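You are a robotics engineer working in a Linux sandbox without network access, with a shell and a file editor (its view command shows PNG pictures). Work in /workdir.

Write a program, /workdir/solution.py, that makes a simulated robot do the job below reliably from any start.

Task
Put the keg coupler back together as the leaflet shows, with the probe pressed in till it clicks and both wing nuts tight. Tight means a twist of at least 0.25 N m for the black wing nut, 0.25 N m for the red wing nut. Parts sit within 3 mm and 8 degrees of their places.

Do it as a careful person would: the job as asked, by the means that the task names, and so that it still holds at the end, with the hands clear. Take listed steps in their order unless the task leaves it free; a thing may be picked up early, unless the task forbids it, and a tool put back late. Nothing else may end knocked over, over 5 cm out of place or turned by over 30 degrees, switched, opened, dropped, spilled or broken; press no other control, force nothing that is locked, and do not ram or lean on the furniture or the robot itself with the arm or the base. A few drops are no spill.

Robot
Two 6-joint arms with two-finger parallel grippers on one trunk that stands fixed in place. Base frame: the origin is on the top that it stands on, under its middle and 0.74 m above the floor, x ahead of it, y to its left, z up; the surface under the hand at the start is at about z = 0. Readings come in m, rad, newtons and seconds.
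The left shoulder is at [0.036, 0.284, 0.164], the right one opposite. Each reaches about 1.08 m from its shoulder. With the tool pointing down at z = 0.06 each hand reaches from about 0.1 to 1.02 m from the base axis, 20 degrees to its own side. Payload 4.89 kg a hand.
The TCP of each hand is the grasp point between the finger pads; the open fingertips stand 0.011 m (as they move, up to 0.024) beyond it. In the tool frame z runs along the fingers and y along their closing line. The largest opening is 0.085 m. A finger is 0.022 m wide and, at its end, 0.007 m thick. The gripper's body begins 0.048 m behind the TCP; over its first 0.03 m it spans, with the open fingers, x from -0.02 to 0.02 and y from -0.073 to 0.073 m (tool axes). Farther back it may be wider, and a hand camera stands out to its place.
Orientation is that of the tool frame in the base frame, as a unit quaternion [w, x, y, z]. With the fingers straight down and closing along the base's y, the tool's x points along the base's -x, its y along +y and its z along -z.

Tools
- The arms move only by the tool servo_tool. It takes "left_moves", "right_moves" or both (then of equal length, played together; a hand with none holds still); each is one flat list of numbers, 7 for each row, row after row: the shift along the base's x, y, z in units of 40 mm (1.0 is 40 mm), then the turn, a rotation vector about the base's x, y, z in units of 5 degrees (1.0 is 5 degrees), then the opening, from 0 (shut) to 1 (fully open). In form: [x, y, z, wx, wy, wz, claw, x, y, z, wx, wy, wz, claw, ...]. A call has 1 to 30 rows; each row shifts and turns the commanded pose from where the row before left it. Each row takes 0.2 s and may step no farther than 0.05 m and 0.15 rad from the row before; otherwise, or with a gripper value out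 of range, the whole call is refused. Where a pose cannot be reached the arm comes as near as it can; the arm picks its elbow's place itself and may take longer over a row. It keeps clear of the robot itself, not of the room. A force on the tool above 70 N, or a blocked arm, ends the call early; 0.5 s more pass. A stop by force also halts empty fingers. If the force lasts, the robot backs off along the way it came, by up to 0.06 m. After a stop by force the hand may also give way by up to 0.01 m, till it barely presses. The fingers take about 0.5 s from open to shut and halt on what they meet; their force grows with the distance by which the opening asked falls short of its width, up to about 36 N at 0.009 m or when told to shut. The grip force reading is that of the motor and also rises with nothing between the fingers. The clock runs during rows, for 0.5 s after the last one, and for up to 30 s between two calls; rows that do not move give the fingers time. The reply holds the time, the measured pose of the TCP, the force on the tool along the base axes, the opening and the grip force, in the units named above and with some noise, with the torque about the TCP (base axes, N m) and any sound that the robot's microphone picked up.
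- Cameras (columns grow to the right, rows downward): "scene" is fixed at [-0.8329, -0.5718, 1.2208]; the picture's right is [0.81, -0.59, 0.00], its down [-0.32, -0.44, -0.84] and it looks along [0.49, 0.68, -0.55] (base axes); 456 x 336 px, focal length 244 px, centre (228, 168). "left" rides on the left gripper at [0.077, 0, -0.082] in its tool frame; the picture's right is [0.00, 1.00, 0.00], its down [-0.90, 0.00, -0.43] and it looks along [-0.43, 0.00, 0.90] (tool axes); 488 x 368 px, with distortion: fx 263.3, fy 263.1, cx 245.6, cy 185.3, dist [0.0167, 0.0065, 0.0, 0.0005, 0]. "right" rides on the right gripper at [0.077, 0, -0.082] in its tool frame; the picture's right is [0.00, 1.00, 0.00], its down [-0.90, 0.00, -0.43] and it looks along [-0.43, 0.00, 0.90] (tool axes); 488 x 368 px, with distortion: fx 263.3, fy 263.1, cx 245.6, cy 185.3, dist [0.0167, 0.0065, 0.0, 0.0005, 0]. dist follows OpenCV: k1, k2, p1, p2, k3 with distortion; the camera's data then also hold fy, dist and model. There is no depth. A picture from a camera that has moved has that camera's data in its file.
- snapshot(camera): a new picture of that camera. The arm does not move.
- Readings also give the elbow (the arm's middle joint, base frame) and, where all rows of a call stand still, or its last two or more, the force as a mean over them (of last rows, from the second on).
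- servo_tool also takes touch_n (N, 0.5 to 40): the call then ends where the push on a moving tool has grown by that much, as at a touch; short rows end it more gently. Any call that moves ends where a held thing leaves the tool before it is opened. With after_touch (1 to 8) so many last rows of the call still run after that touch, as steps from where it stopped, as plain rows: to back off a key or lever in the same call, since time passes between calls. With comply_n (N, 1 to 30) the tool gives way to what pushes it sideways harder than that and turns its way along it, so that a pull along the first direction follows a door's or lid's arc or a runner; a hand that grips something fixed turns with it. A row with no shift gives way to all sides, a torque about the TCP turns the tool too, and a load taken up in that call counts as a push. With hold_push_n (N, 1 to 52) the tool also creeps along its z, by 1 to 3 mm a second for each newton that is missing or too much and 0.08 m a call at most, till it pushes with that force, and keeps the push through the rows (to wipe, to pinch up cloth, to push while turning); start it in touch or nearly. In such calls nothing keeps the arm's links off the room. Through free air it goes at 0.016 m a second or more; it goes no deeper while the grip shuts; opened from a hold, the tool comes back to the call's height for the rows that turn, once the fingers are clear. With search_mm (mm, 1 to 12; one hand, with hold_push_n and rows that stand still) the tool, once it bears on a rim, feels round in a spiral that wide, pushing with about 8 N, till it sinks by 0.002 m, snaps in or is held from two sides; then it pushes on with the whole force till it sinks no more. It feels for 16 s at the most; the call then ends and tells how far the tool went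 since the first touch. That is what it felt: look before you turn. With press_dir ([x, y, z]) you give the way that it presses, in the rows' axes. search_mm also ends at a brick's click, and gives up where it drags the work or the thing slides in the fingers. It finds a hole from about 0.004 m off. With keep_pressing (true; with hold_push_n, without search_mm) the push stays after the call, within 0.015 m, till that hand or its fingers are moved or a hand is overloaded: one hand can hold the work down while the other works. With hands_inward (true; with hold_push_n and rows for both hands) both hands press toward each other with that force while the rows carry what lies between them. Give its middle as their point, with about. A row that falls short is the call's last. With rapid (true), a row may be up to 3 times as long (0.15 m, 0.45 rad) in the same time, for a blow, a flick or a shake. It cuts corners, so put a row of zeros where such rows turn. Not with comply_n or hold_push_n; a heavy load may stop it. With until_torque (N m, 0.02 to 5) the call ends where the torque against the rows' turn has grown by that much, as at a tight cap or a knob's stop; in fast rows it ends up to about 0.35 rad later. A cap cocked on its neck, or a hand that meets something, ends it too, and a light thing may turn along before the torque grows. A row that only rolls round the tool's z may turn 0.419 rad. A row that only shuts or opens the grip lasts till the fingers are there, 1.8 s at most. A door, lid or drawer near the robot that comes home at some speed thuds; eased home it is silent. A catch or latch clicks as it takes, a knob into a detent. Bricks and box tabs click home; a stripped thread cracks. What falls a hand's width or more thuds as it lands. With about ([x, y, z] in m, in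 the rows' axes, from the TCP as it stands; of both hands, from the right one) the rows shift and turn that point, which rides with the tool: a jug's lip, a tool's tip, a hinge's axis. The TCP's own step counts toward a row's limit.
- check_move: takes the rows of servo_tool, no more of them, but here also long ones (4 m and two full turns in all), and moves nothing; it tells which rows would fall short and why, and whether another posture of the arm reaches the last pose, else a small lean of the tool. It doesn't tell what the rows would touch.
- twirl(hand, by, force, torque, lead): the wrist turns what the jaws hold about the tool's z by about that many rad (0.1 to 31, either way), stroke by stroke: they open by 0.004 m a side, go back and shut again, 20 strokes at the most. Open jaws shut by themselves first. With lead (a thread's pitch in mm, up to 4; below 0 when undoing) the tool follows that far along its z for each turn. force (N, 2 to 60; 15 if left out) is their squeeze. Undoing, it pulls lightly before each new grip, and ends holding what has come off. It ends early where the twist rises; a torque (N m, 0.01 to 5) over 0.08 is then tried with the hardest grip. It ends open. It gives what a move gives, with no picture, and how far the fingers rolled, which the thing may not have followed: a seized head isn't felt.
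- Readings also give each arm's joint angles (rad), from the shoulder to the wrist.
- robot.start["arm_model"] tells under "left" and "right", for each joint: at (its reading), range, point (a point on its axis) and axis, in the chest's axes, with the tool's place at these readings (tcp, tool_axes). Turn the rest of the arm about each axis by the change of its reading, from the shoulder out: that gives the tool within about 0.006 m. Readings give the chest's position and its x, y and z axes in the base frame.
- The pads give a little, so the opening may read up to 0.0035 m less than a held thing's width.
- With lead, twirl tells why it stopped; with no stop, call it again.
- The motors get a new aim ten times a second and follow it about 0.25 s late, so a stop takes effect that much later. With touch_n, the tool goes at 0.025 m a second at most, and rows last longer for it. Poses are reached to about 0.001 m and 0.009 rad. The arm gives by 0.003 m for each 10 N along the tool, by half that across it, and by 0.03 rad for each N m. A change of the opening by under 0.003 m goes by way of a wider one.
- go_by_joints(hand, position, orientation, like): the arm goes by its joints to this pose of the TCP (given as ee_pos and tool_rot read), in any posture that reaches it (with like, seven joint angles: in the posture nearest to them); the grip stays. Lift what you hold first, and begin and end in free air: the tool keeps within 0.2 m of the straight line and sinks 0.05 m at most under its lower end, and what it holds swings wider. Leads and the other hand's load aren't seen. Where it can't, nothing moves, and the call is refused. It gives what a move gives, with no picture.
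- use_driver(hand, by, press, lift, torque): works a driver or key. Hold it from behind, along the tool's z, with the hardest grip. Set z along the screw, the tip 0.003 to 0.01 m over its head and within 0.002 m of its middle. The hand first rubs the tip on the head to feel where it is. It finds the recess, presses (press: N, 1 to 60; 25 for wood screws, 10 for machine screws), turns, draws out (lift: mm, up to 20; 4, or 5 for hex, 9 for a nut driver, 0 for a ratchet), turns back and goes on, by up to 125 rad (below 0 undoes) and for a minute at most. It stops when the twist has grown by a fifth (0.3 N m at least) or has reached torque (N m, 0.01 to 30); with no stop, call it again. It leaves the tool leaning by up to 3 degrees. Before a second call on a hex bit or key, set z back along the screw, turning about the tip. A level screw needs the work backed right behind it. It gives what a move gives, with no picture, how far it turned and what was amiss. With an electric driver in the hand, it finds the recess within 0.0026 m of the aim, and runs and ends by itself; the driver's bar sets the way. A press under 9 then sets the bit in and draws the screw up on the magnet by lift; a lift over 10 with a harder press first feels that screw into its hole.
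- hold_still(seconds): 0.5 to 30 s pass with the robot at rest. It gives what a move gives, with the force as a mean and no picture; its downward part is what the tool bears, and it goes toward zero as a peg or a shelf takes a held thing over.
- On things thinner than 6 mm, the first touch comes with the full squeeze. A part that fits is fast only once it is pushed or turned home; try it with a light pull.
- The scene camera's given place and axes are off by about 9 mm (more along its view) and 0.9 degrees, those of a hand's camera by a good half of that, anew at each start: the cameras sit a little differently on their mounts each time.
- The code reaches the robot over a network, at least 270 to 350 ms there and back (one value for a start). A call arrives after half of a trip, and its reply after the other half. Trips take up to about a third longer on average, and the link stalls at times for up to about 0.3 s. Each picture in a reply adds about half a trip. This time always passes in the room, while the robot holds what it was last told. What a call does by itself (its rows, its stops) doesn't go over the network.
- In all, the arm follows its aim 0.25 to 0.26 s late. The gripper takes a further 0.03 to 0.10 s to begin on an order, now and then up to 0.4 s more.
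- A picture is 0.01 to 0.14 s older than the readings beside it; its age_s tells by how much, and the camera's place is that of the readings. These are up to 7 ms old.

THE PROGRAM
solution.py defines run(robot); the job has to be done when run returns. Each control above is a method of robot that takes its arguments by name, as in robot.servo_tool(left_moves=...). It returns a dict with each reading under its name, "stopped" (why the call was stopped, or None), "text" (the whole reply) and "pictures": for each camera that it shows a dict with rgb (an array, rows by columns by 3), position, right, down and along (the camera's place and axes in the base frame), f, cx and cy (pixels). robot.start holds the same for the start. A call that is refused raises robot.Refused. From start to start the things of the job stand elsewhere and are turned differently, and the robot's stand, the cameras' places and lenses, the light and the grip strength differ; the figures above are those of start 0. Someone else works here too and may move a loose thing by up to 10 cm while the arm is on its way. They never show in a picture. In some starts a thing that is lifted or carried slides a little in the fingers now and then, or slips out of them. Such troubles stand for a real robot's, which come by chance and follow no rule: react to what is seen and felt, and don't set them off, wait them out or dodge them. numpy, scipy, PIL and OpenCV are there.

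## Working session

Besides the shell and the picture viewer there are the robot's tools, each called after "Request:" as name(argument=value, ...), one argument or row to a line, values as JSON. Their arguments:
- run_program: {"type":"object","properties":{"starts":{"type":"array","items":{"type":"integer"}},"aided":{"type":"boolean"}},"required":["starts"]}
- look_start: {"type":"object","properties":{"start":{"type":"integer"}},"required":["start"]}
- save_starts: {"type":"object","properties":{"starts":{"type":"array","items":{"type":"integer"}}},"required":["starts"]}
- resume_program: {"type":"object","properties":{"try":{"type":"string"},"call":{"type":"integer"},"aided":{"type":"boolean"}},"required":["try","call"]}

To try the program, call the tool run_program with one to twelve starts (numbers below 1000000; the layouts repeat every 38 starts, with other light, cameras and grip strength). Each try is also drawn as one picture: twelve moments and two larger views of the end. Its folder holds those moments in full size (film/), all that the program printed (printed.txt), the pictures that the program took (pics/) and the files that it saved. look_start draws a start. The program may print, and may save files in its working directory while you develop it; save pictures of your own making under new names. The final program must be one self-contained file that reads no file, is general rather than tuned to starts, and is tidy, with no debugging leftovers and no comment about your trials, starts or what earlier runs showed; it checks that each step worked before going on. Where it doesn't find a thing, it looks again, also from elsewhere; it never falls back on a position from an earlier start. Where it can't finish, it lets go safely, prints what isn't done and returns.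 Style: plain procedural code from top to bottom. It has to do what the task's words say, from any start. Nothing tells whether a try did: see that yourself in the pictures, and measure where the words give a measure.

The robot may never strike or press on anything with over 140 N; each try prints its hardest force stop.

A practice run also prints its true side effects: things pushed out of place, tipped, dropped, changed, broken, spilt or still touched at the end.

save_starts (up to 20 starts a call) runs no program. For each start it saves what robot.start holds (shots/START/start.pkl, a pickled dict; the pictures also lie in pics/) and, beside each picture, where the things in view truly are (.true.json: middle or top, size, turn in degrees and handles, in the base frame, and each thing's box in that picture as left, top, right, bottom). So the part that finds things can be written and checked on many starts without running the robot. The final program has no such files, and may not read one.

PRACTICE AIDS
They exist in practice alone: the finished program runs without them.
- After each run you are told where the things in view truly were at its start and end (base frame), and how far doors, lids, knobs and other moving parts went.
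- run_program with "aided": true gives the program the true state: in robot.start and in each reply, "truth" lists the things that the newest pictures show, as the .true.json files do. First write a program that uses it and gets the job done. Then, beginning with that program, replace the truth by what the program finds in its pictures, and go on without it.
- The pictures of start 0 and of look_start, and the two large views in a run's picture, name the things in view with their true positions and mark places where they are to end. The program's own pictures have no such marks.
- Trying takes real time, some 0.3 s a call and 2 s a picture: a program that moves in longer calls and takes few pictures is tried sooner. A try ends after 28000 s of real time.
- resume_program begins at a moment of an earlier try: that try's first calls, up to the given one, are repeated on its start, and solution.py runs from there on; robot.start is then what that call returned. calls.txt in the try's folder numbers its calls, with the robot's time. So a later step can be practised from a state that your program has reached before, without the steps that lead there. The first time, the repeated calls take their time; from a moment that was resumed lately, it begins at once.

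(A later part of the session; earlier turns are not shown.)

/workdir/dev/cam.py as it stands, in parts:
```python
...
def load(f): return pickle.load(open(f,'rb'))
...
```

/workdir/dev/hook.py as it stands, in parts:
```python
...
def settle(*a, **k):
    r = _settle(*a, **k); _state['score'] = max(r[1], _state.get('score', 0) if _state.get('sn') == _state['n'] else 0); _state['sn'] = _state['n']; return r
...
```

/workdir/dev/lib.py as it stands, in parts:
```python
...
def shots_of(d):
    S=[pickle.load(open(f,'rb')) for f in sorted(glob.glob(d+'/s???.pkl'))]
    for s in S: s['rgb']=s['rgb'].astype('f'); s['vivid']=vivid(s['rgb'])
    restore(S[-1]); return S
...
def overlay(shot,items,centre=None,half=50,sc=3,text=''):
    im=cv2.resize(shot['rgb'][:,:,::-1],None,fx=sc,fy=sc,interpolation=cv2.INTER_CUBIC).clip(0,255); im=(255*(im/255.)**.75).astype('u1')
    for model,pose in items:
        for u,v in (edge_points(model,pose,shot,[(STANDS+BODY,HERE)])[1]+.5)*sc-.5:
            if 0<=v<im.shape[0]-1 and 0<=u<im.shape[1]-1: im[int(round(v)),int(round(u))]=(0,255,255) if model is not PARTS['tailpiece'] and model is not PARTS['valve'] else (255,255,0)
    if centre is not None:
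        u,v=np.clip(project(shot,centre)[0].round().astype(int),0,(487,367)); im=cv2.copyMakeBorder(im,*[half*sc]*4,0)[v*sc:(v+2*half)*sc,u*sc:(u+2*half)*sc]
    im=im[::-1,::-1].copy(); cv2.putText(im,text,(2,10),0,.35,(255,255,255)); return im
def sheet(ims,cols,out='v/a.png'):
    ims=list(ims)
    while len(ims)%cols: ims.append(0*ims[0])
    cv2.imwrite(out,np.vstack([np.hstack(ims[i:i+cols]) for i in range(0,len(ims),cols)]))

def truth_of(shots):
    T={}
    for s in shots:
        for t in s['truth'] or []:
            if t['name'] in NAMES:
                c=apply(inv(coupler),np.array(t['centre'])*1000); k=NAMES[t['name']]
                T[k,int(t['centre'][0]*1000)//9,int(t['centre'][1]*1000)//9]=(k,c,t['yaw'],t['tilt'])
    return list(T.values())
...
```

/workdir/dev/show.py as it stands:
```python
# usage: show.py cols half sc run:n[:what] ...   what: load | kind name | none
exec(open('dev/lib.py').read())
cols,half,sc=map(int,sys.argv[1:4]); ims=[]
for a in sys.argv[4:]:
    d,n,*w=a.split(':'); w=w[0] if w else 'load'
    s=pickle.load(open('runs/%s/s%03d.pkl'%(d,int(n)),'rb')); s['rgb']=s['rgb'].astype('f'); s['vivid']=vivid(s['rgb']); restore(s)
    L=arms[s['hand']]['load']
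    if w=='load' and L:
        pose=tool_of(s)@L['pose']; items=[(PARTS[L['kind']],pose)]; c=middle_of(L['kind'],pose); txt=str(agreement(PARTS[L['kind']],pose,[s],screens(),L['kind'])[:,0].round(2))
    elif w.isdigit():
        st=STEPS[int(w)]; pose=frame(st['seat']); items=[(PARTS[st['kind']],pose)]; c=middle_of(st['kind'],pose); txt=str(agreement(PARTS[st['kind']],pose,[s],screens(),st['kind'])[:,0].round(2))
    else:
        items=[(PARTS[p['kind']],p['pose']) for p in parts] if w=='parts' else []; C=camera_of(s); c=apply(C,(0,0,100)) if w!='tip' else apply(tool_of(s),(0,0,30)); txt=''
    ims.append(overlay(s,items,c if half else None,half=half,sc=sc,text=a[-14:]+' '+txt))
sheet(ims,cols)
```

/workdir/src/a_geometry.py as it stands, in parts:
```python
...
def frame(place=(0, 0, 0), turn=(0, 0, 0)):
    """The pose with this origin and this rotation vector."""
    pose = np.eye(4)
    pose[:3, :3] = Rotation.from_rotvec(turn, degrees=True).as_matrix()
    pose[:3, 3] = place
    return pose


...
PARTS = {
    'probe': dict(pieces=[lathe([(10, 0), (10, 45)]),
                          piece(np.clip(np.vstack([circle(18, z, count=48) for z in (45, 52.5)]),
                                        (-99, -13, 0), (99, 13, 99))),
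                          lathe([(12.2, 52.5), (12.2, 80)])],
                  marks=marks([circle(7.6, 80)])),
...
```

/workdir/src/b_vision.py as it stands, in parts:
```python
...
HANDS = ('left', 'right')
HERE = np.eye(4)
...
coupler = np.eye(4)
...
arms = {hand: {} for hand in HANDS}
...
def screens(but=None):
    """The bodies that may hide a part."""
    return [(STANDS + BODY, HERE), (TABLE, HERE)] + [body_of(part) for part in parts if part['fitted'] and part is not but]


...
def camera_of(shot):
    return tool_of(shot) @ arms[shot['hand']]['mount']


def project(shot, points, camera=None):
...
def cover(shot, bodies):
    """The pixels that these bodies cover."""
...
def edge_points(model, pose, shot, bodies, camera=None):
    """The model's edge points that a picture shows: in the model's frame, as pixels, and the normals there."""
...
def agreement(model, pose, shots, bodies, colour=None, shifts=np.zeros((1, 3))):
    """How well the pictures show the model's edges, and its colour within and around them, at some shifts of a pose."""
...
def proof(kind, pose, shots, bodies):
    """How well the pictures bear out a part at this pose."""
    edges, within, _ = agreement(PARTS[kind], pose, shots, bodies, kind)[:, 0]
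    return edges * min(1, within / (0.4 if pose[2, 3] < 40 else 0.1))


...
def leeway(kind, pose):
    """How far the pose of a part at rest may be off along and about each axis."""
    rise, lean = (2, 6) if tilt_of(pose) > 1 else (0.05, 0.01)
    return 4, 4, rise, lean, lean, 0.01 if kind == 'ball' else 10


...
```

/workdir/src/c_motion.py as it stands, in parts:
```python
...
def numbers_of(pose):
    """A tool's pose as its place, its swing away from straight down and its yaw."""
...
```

```bash
cd /workdir && cat runs/028_start8/log.txt | cut -c1-150 | sed -n 52,72p; cat > dev/t30.py <<'E'
exec(open('dev/lib.py').read())
S=shots_of('runs/028_start9')
T=truth_of(S); 
for t in T: print(t[0],t[1].round(1),t[2],t[3])
b=[t for t in T if t[0]=='ball'][0][1]
ims=[]
for s in S[13:]:
    uv=project(s,b)[0]; d=norm(camera_of(s)[:3,3]-b)
    if 10<uv[0]<478 and 10<uv[1]<358 and d<380 and len(ims)<18:
        ims.append(overlay(s,[],b,half=30,sc=3,text='%d %s %d %.2f'%(s['n'],s['hand'][0],d,proof('ball',frame(b-(0,0,6)),[s],screens()))))
sheet(ims,6)
E
python dev/t30.py
```

```text
 656 regard_load s53 0.68 held [-0.6  0.2 37.9] yaw -0 mid [ -0.7  73.2 114.6] T3 Y-1 err [0.6 0.5 0.6] true T0 Y-131
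 663 servo [3]  asked foot [ 0.8 72.4 68.2] F[ 0.  0. -0.] T0.00 w20.7 []
 668 seen_on_seat s54 ok 0.67 foot 65.7 mid [ 0.  72.  76.2] T0 Y0 err [0.2 0.3 0.2] true T0 Y-131
 818 locate tailpiece s76 0.49 mid [ 55.4 230.    7.9] T101 Y177 err [ 0.6  0.3 -0.1] true T101 Y76 known 8 real 867
 829 reach_for left yaw -3 pitch 15 open 22 held [-0. -0. 22.]
 842 pick_up w10.6 g39 held [21.8 -0.  22.9]
 842 MISHAP in put_in : the tailpiece has to be taken in another grip s77
 851 servo [3]  asked foot [ 59.2 189.7   6.7] F[0. 0. 0.] T-0.02 w10.6 []
 855 set_down mid [ 75.4 189.8  15.6] T61 Y-2 err [ 20.6 -39.9   7.6] true T101 Y76
 871 locate tailpiece s79 0.48 mid [ 84.  190.1   8.3] T101 Y-180 err [0.2 0.4 0.3] true T101 Y79 known 8 real 910
 882 reach_for left yaw 0 pitch 15 open 22 held [ 0.  0. 22.]
 895 pick_up w10.1 g43 held [22.7 -0.  23.5]
 895 MISHAP in put_in : the tailpiece has to be taken in another grip s80
 904 servo [3]  asked foot [ 98.8 190.9   7.9] F[ 1. -0. -1.] T0.00 w10.1 []
 908 set_down mid [115.1 190.9  16.7] T62 Y-2 err [31.3  1.2  8.7] true T101 Y79
 923 locate tailpiece s82 0.53 mid [124.  191.3   7.5] T101 Y-179 err [ 0.2  0.6 -0.5] true T101 Y79 known 8 real 952
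 934 reach_for left yaw 1 pitch 0 open 22 held [ 0.  0. 22.]
 947 pick_up w10.6 g42 held [22.7 -0.  18.3]
 947 MISHAP in put_in : the tailpiece has to be taken in another grip s83
 956 servo [3]  asked foot [ 95.9 190.1   8.8] F[-0. -0. -1.] T-0.03 w10.6 []
 960 set_down mid [113.9 190.1  13.4] T76 Y4 err [-9.9 -0.6  5.4] true T101 Y79
retainer [-115.1  -21.9    8. ] 30.0 0
tailpiece [ 60.9 -70.1  18. ] 8.0 0
valve [-153.    29.1   11. ] -77.0 0
tailpiece [-76.1 -31.   18. ] 80.0 0
probe [ 188.5 -350.3   40. ] 140.0 0
black nut [92.1 88.8 12. ] -77.0 0
red nut [-77.8 171.   12. ] -9.0 0
ball [ -34.4 -297.     6. ] 167.0 0
probe [-0.  -0.1 86. ] 91.0 0
```

View /workdir/v/a.png

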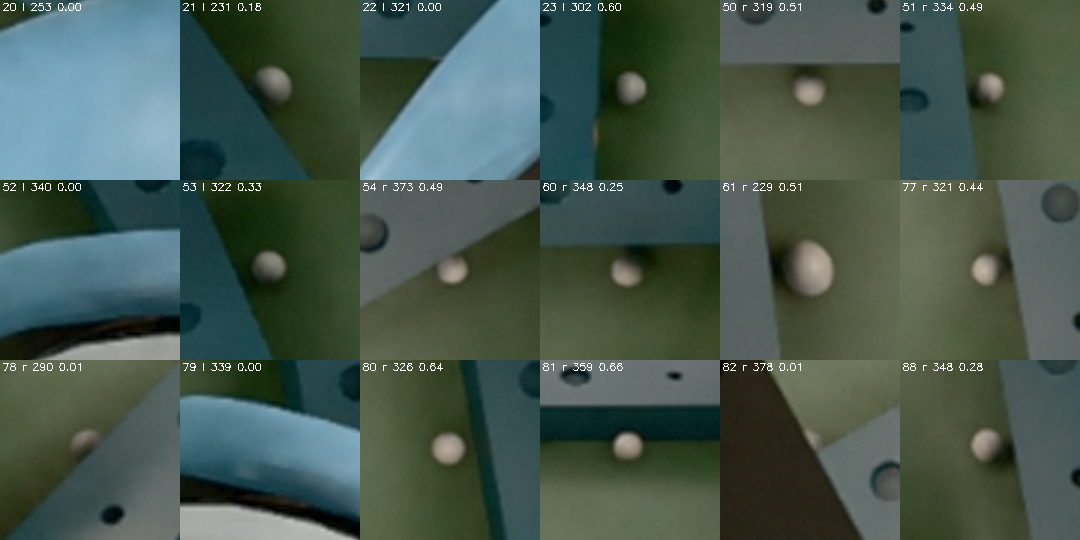

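```bash
cd /workdir && cat > dev/t31.py <<'E'
exec(open('dev/lib.py').read())
S=shots_of('runs/028_start9')
for n in (20,21,22,23,52,60,61):
    s=S[n]; print(n,s['hand'],(coupler@camera_of(s))[:3,3].round(),numbers_of(s['reading']).round(),s['by'], [numbers_of(s['arms'][h]['reading']).round() for h in HANDS if h!=s['hand']])
sheet([overlay(S[n],[],None,sc=1,text=str(n)) for n in (20,21,22,52)],2)
import glob
f=sorted(glob.glob('shots/*/start.pkl'))[0]; st=pickle.load(open(f,'rb'))
print(f,[k for k in st]); 
for h in HANDS: print(h,json.dumps(st['arm_model'][h],default=lambda x:np.round(x,4).tolist()))
print(st['text'][:1500])
E
python dev/t31.py
```

```text
20 left [ 177. -254.  259.] [ 208. -240.  144.  -13.   22.   30.] ['look_at', 'look_round', 'locate', 'g', 'do_step', 'g'] [array([ 359., -438.,  329.,    0.,   -0.,    0.])]
21 left [ 257. -128.  183.] [ 204. -214.  118.  -13.    8. -120.] ['look_at', 'look_round', 'locate', 'g', 'do_step', 'g'] [array([ 359., -438.,  329.,    0.,   -0.,    0.])]
22 left [ 180. -254.  327.] [ 214. -257.  212.   -0.   25.    0.] ['look_at', 'look_round', 'locate', 'g', 'do_step', 'g'] [array([ 359., -438.,  329.,    0.,   -0.,    0.])]
23 left [184. -58. 234.] [ 181. -159.  169.  -15.    0.  -90.] ['look_at', 'look_round', 'locate', 'g', 'do_step', 'g'] [array([ 359., -438.,  329.,    0.,   -0.,    0.])]
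52 left [  87. -197.  328.] [ 107. -169.  213.  -22.   13.   60.] ['look_at', 'look_round', 'locate', 'g', 'do_step', 'g'] [array([ 359., -440.,  329.,   -0.,   -0.,   -0.])]
60 right [ 240. -406.  315.] [ 273. -400.  213.    0.   25.   -0.] ['look_at', 'look_round', 'locate', 'g', 'do_step', 'g'] [array([359., 440., 330.,   0.,   0.,  -0.])]
61 right [ 233. -211.  225.] [ 240. -302.  168.  -15.   -0.  -90.] ['look_at', 'look_round', 'locate', 'g', 'do_step', 'g'] [array([359., 440., 330.,   0.,   0.,  -0.])]
shots/0/start.pkl ['stopped', 'text', 'clock', 'left_ee_pos', 'left_tool_rot', 'left_wrist_force', 'left_ft_torque', 'left_width', 'left_grip_force', 'left_joint angles', 'left_elbow', 'right_ee_pos', 'right_tool_rot', 'right_wrist_force', 'right_ft_torque', 'right_width', 'right_grip_force', 'right_joint angles', 'right_elbow', 'chest position', 'chest axes', 'pictures', 'arm_model']
left {"at": [0.17558, 0.00838, 0.0, 1.63084, 1.63886, 1.5708, 0.17558], "range": [[-2.96706, 2.96706], [-1.65806, 1.95477], [0.0, 0.0], [0.03491, 2.86234], [-1.15192, 4.76475], [-2.96706, 2.96706], [-3.05433, 3.05433]], "point": [[0.06, 0.42, 0.0], [0.0359, 0.2841, 0.0], [0.0359, 0.2841, 0.0], [0.0623, 0.4125, 0.425], [0.4473, 0.3442, 0.3983], [0.4252, 0.2191, 0.3983], [0.5236, 0.2017, 0.2982]], "axis": [[0.0, 0.0, -1.0], [0.1746, 0.9846, 0.0], [0.0, 0.0, 0.0], [0.1746, 0.9846, 0.0], [-0.1746, -0.9846, 0.0], [0.9846, -0.1746, -0.0002], [0.0002, 0.0001, 1.0]], "slides": [false, false, false, false, false, false, false], "tcp": [0.5236, 0.2017, 0.1562], "tool_axes": [[-1.0, 0.0, 0.0002], [0.0, 1.0, -0.0001], [-0.0002, -0.0001, -1.0]]}
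right {"at": [0.22899, 0.06126, 0.0, 1.50343, 1.56451, 1.57062, 0.22899], "range": [[-2.96706, 2.96706], [-1.65806, 1.95477], [0.0, 0.0], [0.03491, 2.86234], [-1.15192, 4.76475], [-2.96706, 2.96706], [-3.05433, 3.05433]], "point": [[0.06, -0.42, 0.0], [0.0287, -0.2856, 0.0], [0.0287, -0.2856, 0.0], [0.0838, -0.4073, 0.4242], [0.4655, -0.3183, 0.4266], [0.4367, -0.1946, 0.4266], [0.5341, -0.1719, 0.3266]], "axis": [[0.0, 0.0, 1.0], [-0.227, 0.9739, 0.0], [0.0, 0.0, 0.0], [-0.227, 0.9739, 0.0], [0.227, -0.9739, 0.0], [-0.9739, -0.227, 0.0001], [-0.0002, 0.0001, -1.0]], "slides": [false, false, false, false, false, false, false], "tcp": [0.5341, -0.1719, 0.1846], "tool_axes": [[-1.0, 0.0, 0.0002], [0.0, 1.0, 0.0001], [-0.0002, 0.0001, -1.0]]}
clock: 0.0
left_ee_pos: [0.5236, 0.2018, 0.32]
left_tool_rot: [0.0, 0.0, 1.0, 0.0]
left_wrist_force: [0.5, -0.4, 0.5]
left_ft_torque: [-0.03, 0.03, 0.0]
left_width: 0.0852
left_grip_force: 0.0
left_joint angles: [0.176, 0.009, 0.0, 1.63, 1.639, 1.571, 0.176]
left_elbow: [0.0616, 0.4108, 0.5921]
right_ee_pos: [0.5339, -0.1719, 0.3485]
right_tool_rot: [0.0, 0.0, 1.0, 0.0]
right_wrist_force: [-0.3, 0.2, -0.1]
right_ft_torque: [0.03, -0.02, 0.0]
right_width: 0.0854
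right_grip_force: 0.2
right_joint angles: [0.229, 0.061, 0.0, 1.503, 1.564, 1.571, 0.229]
right_elbow: [0.0828, -0.4071, 0.5889]
chest position: [-0.0001, -0.0, 0.1641]
chest axes: [[1.0, 0.0, 0.0], [0.0, 1.0, 0.0], [0.0, 0.0, 1.0]]
```

View /workdir/v/a.png

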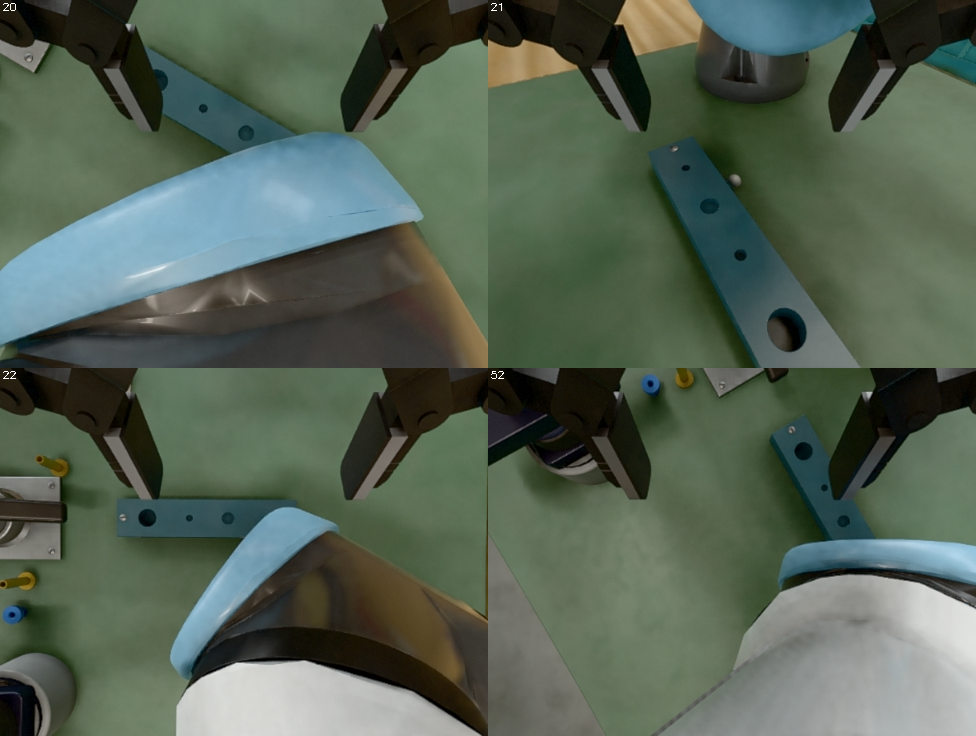

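```bash
cd /workdir && cat > dev/t32.py <<'E'
exec(open('dev/lib.py').read())
S=shots_of('runs/028_start9')
b=np.array([-34.4,-297,6])
for n in (21,23,50,51,53,54,60,61,77,80,88):
    s=S[n]; pose,sc=settle('ball',frame(b-(0,0,6)),[s],screens(),leeway('ball',HERE))
    m=cover(s,[(PARTS['ball']['pieces'],pose)])>0
    ratio = np.log((cv2.GaussianBlur(s['rgb'], (0, 0), 0.6) + 8) / (arms[s['hand']]['table'] + 8))[m]
    l=ratio[:,1]; w=ratio[:,0]-l-.18; bl=ratio[:,2]-l-.22
    print(n,agreement(PARTS['ball'],pose,[s],screens(),'ball')[:,0].round(2),round(sc,2),'light',np.percentile(l,[10,50,90]).round(2),'w',np.percentile(w,[10,50,90]).round(2),'b',np.percentile(bl,[10,50,90]).round(2), len(edge_points(PARTS['ball'],pose,s,screens())[0]))
print(arms['left']['table'],arms['right']['table'])
E
python dev/t32.py; cat dev/t8.py; ls runs | tr '\n' ' ' | tail -c 900
```

```text
21 [0.44 0.19 0.  ] 0.21 light [-1.36 -0.55  0.11] w [-0.58 -0.07  0.01] b [-0.39 -0.16 -0.07] 32
23 [0.65 0.47 0.  ] 0.65 light [-0.95 -0.32  0.21] w [-0.18 -0.02  0.02] b [-0.37 -0.14 -0.07] 32
50 [0.53 0.61 0.  ] 0.53 light [-0.64  0.03  0.41] w [-0.06 -0.01  0.02] b [-0.22 -0.1  -0.05] 24
51 [0.53 0.55 0.  ] 0.53 light [-0.98 -0.15  0.34] w [-0.21 -0.05 -0.  ] b [-0.41 -0.13 -0.05] 36
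53 [0.64 0.25 0.  ] 0.4 light [-1.09 -0.38  0.11] w [-0.21 -0.04  0.01] b [-0.34 -0.14 -0.09] 35
54 [0.47 0.56 0.  ] 0.47 light [-0.44 -0.16  0.37] w [-0.18 -0.02  0.02] b [-0.19 -0.05  0.03] 20
60 [0.36 0.34 0.  ] 0.3 light [-1.25 -0.3   0.26] w [-0.33 -0.05  0.02] b [-0.45 -0.17 -0.07] 28
61 [0.51 0.46 0.  ] 0.51 light [-0.82  0.12  0.49] w [-0.08 -0.    0.02] b [-0.2  -0.08 -0.04] 24
77 [0.5  0.62 0.  ] 0.5 light [-0.72  0.07  0.53] w [-0.06 -0.01  0.02] b [-0.27 -0.09 -0.04] 24
80 [0.64 0.7  0.  ] 0.64 light [-0.26  0.23  0.47] w [-0.06  0.    0.03] b [-0.23 -0.09 -0.04] 24
88 [0.35 0.43 0.  ] 0.35 light [-1.1  -0.03  0.4 ] w [-0.17 -0.02  0.03] b [-0.39 -0.11 -0.06] 28
[70. 86. 65.] [71. 81. 59.]
exec(open('dev/lib.py').read())
for d in sys.argv[1:]:
    S=shots_of(d); sv=[x for x in S if 'get_bearings' in x['by']]; T=truth_of(sv); t=time.time(); parts[:]=[]
    find_parts(sv,ALL,apply(inv(coupler),(260,0,0))[:2],(290,520),[]); F=parts
    print(d,round(time.time()-t),len(F),' '.join('%s %.2f e%.1f%s|'%(p['kind'][:4],p['score'],norm(v[0]),'' if abs(v[1])<8 and abs(v[2])<8 else ' T%d Y%d'%v[1:]) for p in F for v in [versus(p['kind'],p['pose'],T)]))
t14 005_start15 005_start16 005_start17 005_start18 005_start19 006_start7 007_start7 008_start7 009_start7 010_start7 011_start7 012_start7 013_start7 014_start7 015_start7 016_start6 016_start8 017_start6 017_start8 018_start0 018_start11 018_start13 018_start14 018_start17 018_start18 018_start19 018_start3 018_start5 018_start6 018_start8 018_start9 019_start0 019_start11 019_start14 019_start17 019_start18 019_start3 019_start5 019_start9 020_start1 020_start2 020_start3 020_start7 021_start1 021_start3 021_start7 022_start0 022_start1 022_start2 022_start3 022_start4 022_start5 022_start6 022_start7 023_start0 023_start1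 023_start10 023_start2 023_start3 023_start4 023_start5 023_start6 023_start8 023_start9 024_start1 024_start2 024_start4 025_start4 026_start1 026_start2 026_start4 027_start2 028_start0 028_start1 028_start3 028_start4 028_start5 028_start6 028_start8 028_start9 
```

```bash
cd /workdir && grep -h "seen_on_seat" runs/02[3-8]_*/log.txt | awk '{print $4, $5, $7}' | awk '{k=($3>110&&$3<124&&$3!=115)?"top":"other"; print $1,$2}' | sort | uniq -c | tr '\n' ';'; echo; grep -h "seen_on_seat" runs/02[3-8]_*/log.txt | awk '$5<0.5' | cut -c1-130; grep -B6 -A3 "fingers missed" runs/028_start0/log.txt | cut -c1-150
```

```text
      1 NOT 0.00;      1 NOT 0.05;      2 NOT 0.20;      1 NOT 0.22;      1 NOT 0.25;      1 NOT 0.33;      1 NOT 0.35;      1 NOT 0.36;      1 NOT 0.41;      1 NOT 0.55;      1 NOT 0.59;      1 NOT 0.62;      1 NOT 0.68;      1 ok 0.42;      1 ok 0.45;      3 ok 0.46;      5 ok 0.47;      3 ok 0.48;      9 ok 0.49;      3 ok 0.50;     10 ok 0.51;     12 ok 0.52;      8 ok 0.53;      9 ok 0.54;      5 ok 0.55;      8 ok 0.56;      5 ok 0.57;      5 ok 0.58;     15 ok 0.59;      9 ok 0.60;     15 ok 0.61;     14 ok 0.62;     17 ok 0.63;      7 ok 0.64;     10 ok 0.65;      4 ok 0.66;      4 ok 0.67;      4 ok 0.68;      6 ok 0.69;      4 ok 0.70;      3 ok 0.71;      3 ok 0.72;      2 ok 0.73;      1 ok 0.74;      1 ok 0.75;
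 179 seen_on_seat s20 NOT 0.41 foot 69.8 mid [  0.    0.  109.8] T0 Y2 err [ 0.5  0.3 -4.2] true T1 Y90
 417 seen_on_seat s43 ok 0.47 foot 120.4 mid [  0.    0.  132.4] T0 Y1 err [ 0.3  0.3 -0.6] true T0 Y1
 456 seen_on_seat s45 ok 0.49 foot 117.9 mid [  0.    0.  129.9] T0 Y0 err [-0.7  0.3 -1.1] true T0 Y0
 476 seen_on_seat s46 ok 0.49 foot 117.8 mid [  0.    0.  129.8] T0 Y1 err [ 0.3  0.3 -0.2] true T0 Y-180
 496 seen_on_seat s47 ok 0.47 foot 117.0 mid [  0.   0. 129.] T0 Y0 err [ 0.3  0.3 -0. ] true T0 Y0
 527 seen_on_seat s50 ok 0.45 foot 121.9 mid [  0.    0.  133.9] T0 Y165 err [ 0.3  0.3 -1.1] true T0 Y-15
 548 seen_on_seat s51 ok 0.47 foot 121.7 mid [  0.    0.  133.7] T0 Y164 err [ 0.3  0.3 -0.3] true T0 Y-16
 560 seen_on_seat s53 NOT 0.25 foot 127.0 mid [  0.   0. 139.] T0 Y119 err [  2.3   0.3 -18. ] true T2 Y-54
 571 seen_on_seat s55 NOT 0.20 foot 117.0 mid [  0.   0. 129.] T0 Y131 err [  2.3   0.3 -28. ] true T2 Y-54
 462 seen_on_seat s45 ok 0.49 foot 120.7 mid [  0.    0.  132.7] T0 Y-0 err [ 0.2  0.2 -1.3] true T0 Y179
 483 seen_on_seat s46 ok 0.49 foot 120.2 mid [  0.    0.  132.2] T0 Y2 err [-0.8  0.2 -0.8] true T1 Y2
 596 seen_on_seat s53 NOT 0.05 foot 119.4 mid [  0.    0.  131.4] T0 Y67 err [ 185.2 -104.8  110.4] true T82 Y-147
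 608 seen_on_seat s55 NOT 0.22 foot 127.0 mid [  0.   0. 139.] T0 Y84 err [ 185.2 -104.8  118. ] true T82 Y-147
 800 seen_on_seat s20 NOT 0.20 foot 83.0 mid [  0.   72.  101.5] T0 Y-0 err [  0.1  70.2 -43.5] true T1 Y-23
 813 seen_on_seat s22 NOT 0.33 foot 83.0 mid [  0.   72.  101.5] T0 Y0 err [  0.1  70.2 -43.5] true T1 Y-23
 525 seen_on_seat s41 ok 0.42 foot 119.1 mid [  0.    0.  131.1] T0 Y110 err [ 0.2  0.3 -0.9] true T0 Y62
 419 seen_on_seat s40 ok 0.46 foot 121.9 mid [  0.    0.  133.9] T0 Y2 err [0.4 0.2 0.9] true T0 Y-178
 439 seen_on_seat s41 ok 0.49 foot 120.5 mid [  0.    0.  132.5] T0 Y2 err [-0.6  0.2 -0.5] true T1 Y2
 458 seen_on_seat s42 ok 0.46 foot 119.4 mid [  0.    0.  131.4] T0 Y1 err [ 0.4  0.2 -0.6] true T0 Y-178
 478 seen_on_seat s43 ok 0.49 foot 118.7 mid [  0.    0.  130.7] T0 Y2 err [ 0.4  0.2 -0.3] true T0 Y1
 497 seen_on_seat s44 ok 0.47 foot 118.0 mid [  0.   0. 130.] T0 Y1 err [ 0.4  0.2 -0. ] true T0 Y-179
 516 seen_on_seat s45 ok 0.49 foot 117.2 mid [  0.    0.  129.2] T0 Y1 err [0.4 0.2 0.2] true T0 Y1
 624 seen_on_seat s53 NOT 0.00 foot 65.5 mid [ 0. 72. 76.] T0 Y0 err [-35.8 -49.8  65. ] true T0 Y-150
 637 seen_on_seat s55 NOT 0.36 foot 65.5 mid [ 0. 72. 76.] T0 Y0 err [-35.8 -49.8  65. ] true T0 Y-150
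 565 seen_on_seat s43 ok 0.49 foot 117.4 mid [  0.    0.  129.4] T0 Y62 err [ 0.1  0.2 -0.6] true T0 Y61
 637 seen_on_seat s47 ok 0.49 foot 117.4 mid [  0.    0.  129.4] T0 Y156 err [ 0.1 -0.8  0.4] true T1 Y155
 478 seen_on_seat s40 NOT 0.35 foot 120.7 mid [  0.    0.  132.7] T0 Y90 err [ 0.2  0.2 -0.3] true T0 Y90
 524 seen_on_seat s43 ok 0.48 foot 118.8 mid [  0.    0.  130.8] T0 Y62 err [ 0.2  0.2 -1.2] true T0 Y-118
 544 seen_on_seat s44 ok 0.48 foot 117.8 mid [  0.    0.  129.8] T0 Y62 err [ 0.2 -0.8 -1.2] true T1 Y62
 565 seen_on_seat s45 ok 0.47 foot 117.1 mid [  0.    0.  129.1] T0 Y61 err [ 0.2 -0.8 -0.9] true T1 Y-118
 586 seen_on_seat s46 ok 0.46 foot 117.0 mid [  0.   0. 129.] T0 Y61 err [ 0.2  0.2 -0. ] true T0 Y61
 605 seen_on_seat s47 ok 0.48 foot 117.0 mid [  0.   0. 129.] T0 Y164 err [ 0.2  0.2 -0. ] true T0 Y-17
 635 seen_on_seat s47 ok 0.52 foot 117.0 mid [  0.   0. 129.] T0 Y163 err [ 0.2  0.3 -0. ] true T0 Y162
 652 servo [23]  asked tcp [-33.5   0.  149.2] F[-2. -4.  1.] T-0.02 w0.0 []
 655 tighten yaw -17 tight 1
 670 seen_on_seat s49 ok 0.56 foot 117.0 mid [  0.   0. 129.] T0 Y153 err [ 0.2 -0.7 -0. ] true T1 Y153
 734 locate valve s51 0.73 mid [-146.1  217.1   10.5] T0 Y0 err [ 0.9  0.3 -0.5] true T0 Y72 known 8 real 826
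 791 reach_for left yaw -15 pitch 15 open 33 held [ 0.  -0.  19.8]
 800 MISHAP in pick_up : the fingers missed the valve s52
 868 locate valve s54 0.72 mid [-146.2  216.7   10.5] T0 Y0 err [ 0.8 -0.1 -0.5] true T0 Y72 known 8 real 1013
 921 reach_for left yaw -30 pitch 15 open 33 held [ 0.   0.  19.8]
 934 pick_up w20.2 g33 held [-5.6 -0.  37.8]
```

```bash
cd /workdir && ls runs/028_start0 | grep -v pkl; awk '{ if (match($0,/ (79[0-9]|80[0-2])\.[0-9]/)) print substr($0,1,200)}' runs/028_start0/calls.txt | head -20; python dev/show.py 2 0 1 028_start0:52:parts 028_start0:55:parts
```

```text
calls.txt
film
film.png
log.txt
pics
printed.txt
solution.py
689 791.1 s servo_tool
690 792.4 s hold_still
691 792.7 s snapshot
692 795.4 s servo_tool
693 797.0 s servo_tool
694 798.4 s servo_tool
695 800.1 s servo_tool
696 801.7 s servo_tool
```

View /workdir/v/a.png

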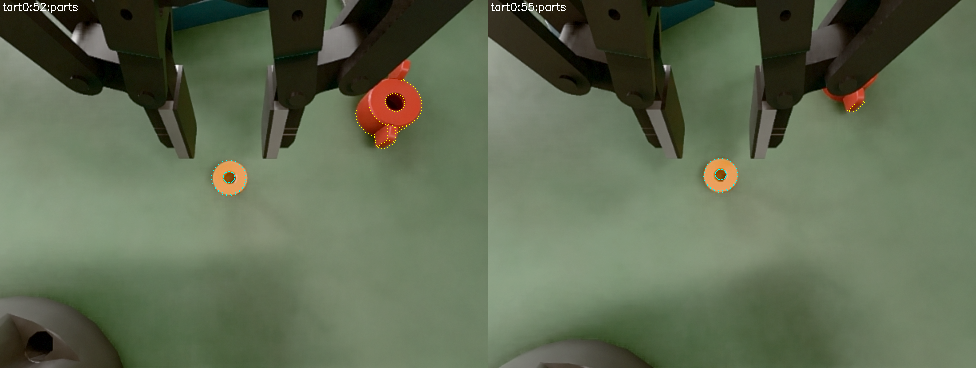

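```bash
cd /workdir && grep -H "servo \[6, 4" runs/02*/log.txt | cut -c1-170; grep -h MISHAP runs/02[3-8]*/log.txt | sed 's/^ *[0-9]* //; s/ s[0-9]*$//' | cut -c1-110 | sort | uniq -c | sort -rn; cat dev/t20.py
```

```text
runs/021_start7/log.txt: 186 servo [6, 4, [0, 0, -1]] stopped in row 3 (right hand): it sank and bears again, or is held from two sides; the commanded pose is now the mea
runs/021_start7/log.txt: 302 servo [6, 4, [0, 0, -1]] stopped in row 3 (right hand): it sank and bears again, or is held from two sides; the commanded pose is now the mea
runs/022_start0/log.txt: 170 servo [6, 4, [0, 0, -1]] it sank and bears again, or is held from two sides foot [ 0.4  0.  65.3] F[0. 0. 1.] w24.6 []
runs/022_start0/log.txt: 294 servo [6, 4, [0, 0, -1]] it sank and bears again, or is held from two sides foot [  1.6   1.3 117.5] F[ 0. -1.  1.] w19.7 []
runs/022_start2/log.txt: 188 servo [6, 4, [0, 0, -1]] it sank and bears again, or is held from two sides foot [-0.2 -0.4 65.5] F[1. 0. 1.] w24.0 []
runs/022_start3/log.txt: 314 servo [6, 4, [0, 0, -1]] None foot [ -1.1  -0.5 119.8] F[10.  8.  5.] w19.7 [] TEXT clock: 314.4/left_ee_pos: [0.2997, 0.4407, 0.3299]/left_t
runs/022_start4/log.txt: 184 servo [6, 4, [0, 0, -1]] it sank and bears again, or is held from two sides foot [ 0.4 -0.1 64.9] F[0. 0. 0.] w24.0 []
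runs/022_start5/log.txt: 187 servo [6, 4, [0, 0, -1]] it sank and bears again, or is held from two sides foot [ 0.7  0.2 64.3] F[ 0. -1.  1.] w23.9 []
runs/022_start5/log.txt: 323 servo [6, 4, [0, 0, -1]] it sank and bears again, or is held from two sides foot [ -2.1   0.3 119.1] F[ 1. -1.  2.] w19.4 []
runs/024_start4/log.txt: 170 servo [6, 4, [0, 0, -1]] it sank and bears again, or is held from two sides foot [ 0.6  0.2 64.5] F[-1. -0.  0.] T-0.02 w24.2 []
runs/026_start1/log.txt: 270 servo [6, 4, [0, 0, -1]] it sank and bears again, or is held from two sides foot [  2.2  -0.2 117. ] F[0. 0. 0.] T0.02 w19.7 []
runs/028_start3/log.txt: 157 servo [6, 4, [0, 0, -1]] it sank and bears again, or is held from two sides foot [ 0.1  0.  64.1] F[-0.  1.  1.] T0.02 w24.4 []
runs/028_start4/log.txt: 177 servo [6, 4, [0, 0, -1]] it sank and bears again, or is held from two sides foot [ 0.6  0.1 64.8] F[-1. -0.  0.] T-0.01 w23.9 []
runs/028_start5/log.txt: 223 servo [6, 4, [0, 0, -1]] it sank and bears again, or is held from two sides foot [ 0.9  0.2 65.1] F[0. 0. 0.] T0.03 w23.5 []
runs/028_start8/log.txt: 192 servo [6, 4, [0, 0, -1]] it sank and bears again, or is held from two sides foot [ 0.5  0.3 64.6] F[ 0. -0. -0.] T-0.01 w24.4 []
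     28 MISHAP in travel : no way is free for the right hand
     28 MISHAP in locate : no way is free for the right hand
     20 MISHAP in get_bearings : no way is free for the right hand s-1
     17 MISHAP in put_in : the tailpiece has to be taken in another grip
     16 MISHAP in put_in : the retainer has to be taken in another grip
     15 MISHAP in do_step : the right hand fell short
      6 MISHAP in set_down : there is no free spot for the ball
      3 MISHAP in put_in : the ball has to be taken in another grip
      3 MISHAP in free_hands : the right hand fell short
      2 MISHAP in check_seat : the probe is not on its seat
      2 MISHAP in check_seat : the black nut is not on its seat
      1 MISHAP in tighten : the right hand stopped: stopped in row 22 (right hand): the held thing left the tool; the 
      1 MISHAP in tighten : the right hand fell short
      1 MISHAP in tighten : the left hand stopped: stopped in row 4 (left hand): the held thing left the tool; the com
      1 MISHAP in tighten : the left hand fell short
      1 MISHAP in stroke : the fingers met the black nut
      1 MISHAP in put_in : the valve has to be taken in another grip
      1 MISHAP in put_in : the right hand stopped: stopped in row 8 (right hand): the held thing left the tool; the co
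      1 MISHAP in put_in : the right hand stopped: stopped in row 16 (right hand): the held thing left the tool; the c
      1 MISHAP in put_in : the left hand stopped: stopped in row 17 (left hand): the held thing left the tool; the com
      1 MISHAP in put_in : the left hand stopped: stopped in row 14 (left hand): the held thing left the tool; the com
      1 MISHAP in pick_up : the valve is no longer where it was
      1 MISHAP in pick_up : the fingers missed the valve
      1 MISHAP in pick_up : the fingers missed the retainer
      1 MISHAP in pick_up : the black nut is no longer where it was
      1 MISHAP in locate : the probe is nowhere to be seen
      1 MISHAP in locate : the ball is nowhere to be seen
      1 MISHAP in check_seat : the valve is not on its seat
      1 MISHAP in check_seat : the tailpiece is not on its seat
exec(open('dev/lib.py').read())
for d in sys.argv[1:]:
    S=shots_of(d); sv=[x for x in S if 'get_bearings' in x['by']]; parts[:]=[]; coupler[2,3]=0
    find_parts(sv,ALL,apply(inv(coupler),(260,0,0))[:2],(290,520),[])
    for step in STEPS:
        if not loose(step['kind']): print('no',step['kind']); continue
        part=loose(step['kind'])[0]; t=time.time(); g=next(grasps(step,part),None); t=time.time()-t
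        if g:
            c,tool=next(seatings(step,g['load'],obstacles(part)),(None,HERE))
            print(d[-7:],step['kind'],part['pose'][:3,3].round(),'T%d'%tilt_of(part['pose']),'%.1fs'%t,np.round(g['turn']),g['load']['opening'],apply(g['load']['pose'],(0,0,g['load']['height'])).round(1),'seat',c and round(c,1),numbers_of(tool)[3:].round())
        else: print(d,step['kind'],'NO GRASP',t)
        forget(part); parts.append(dict(kind=step['kind'],pose=placed(spin(90 if step['kind']=='probe' else 0),step['seat']),fitted=True))
```

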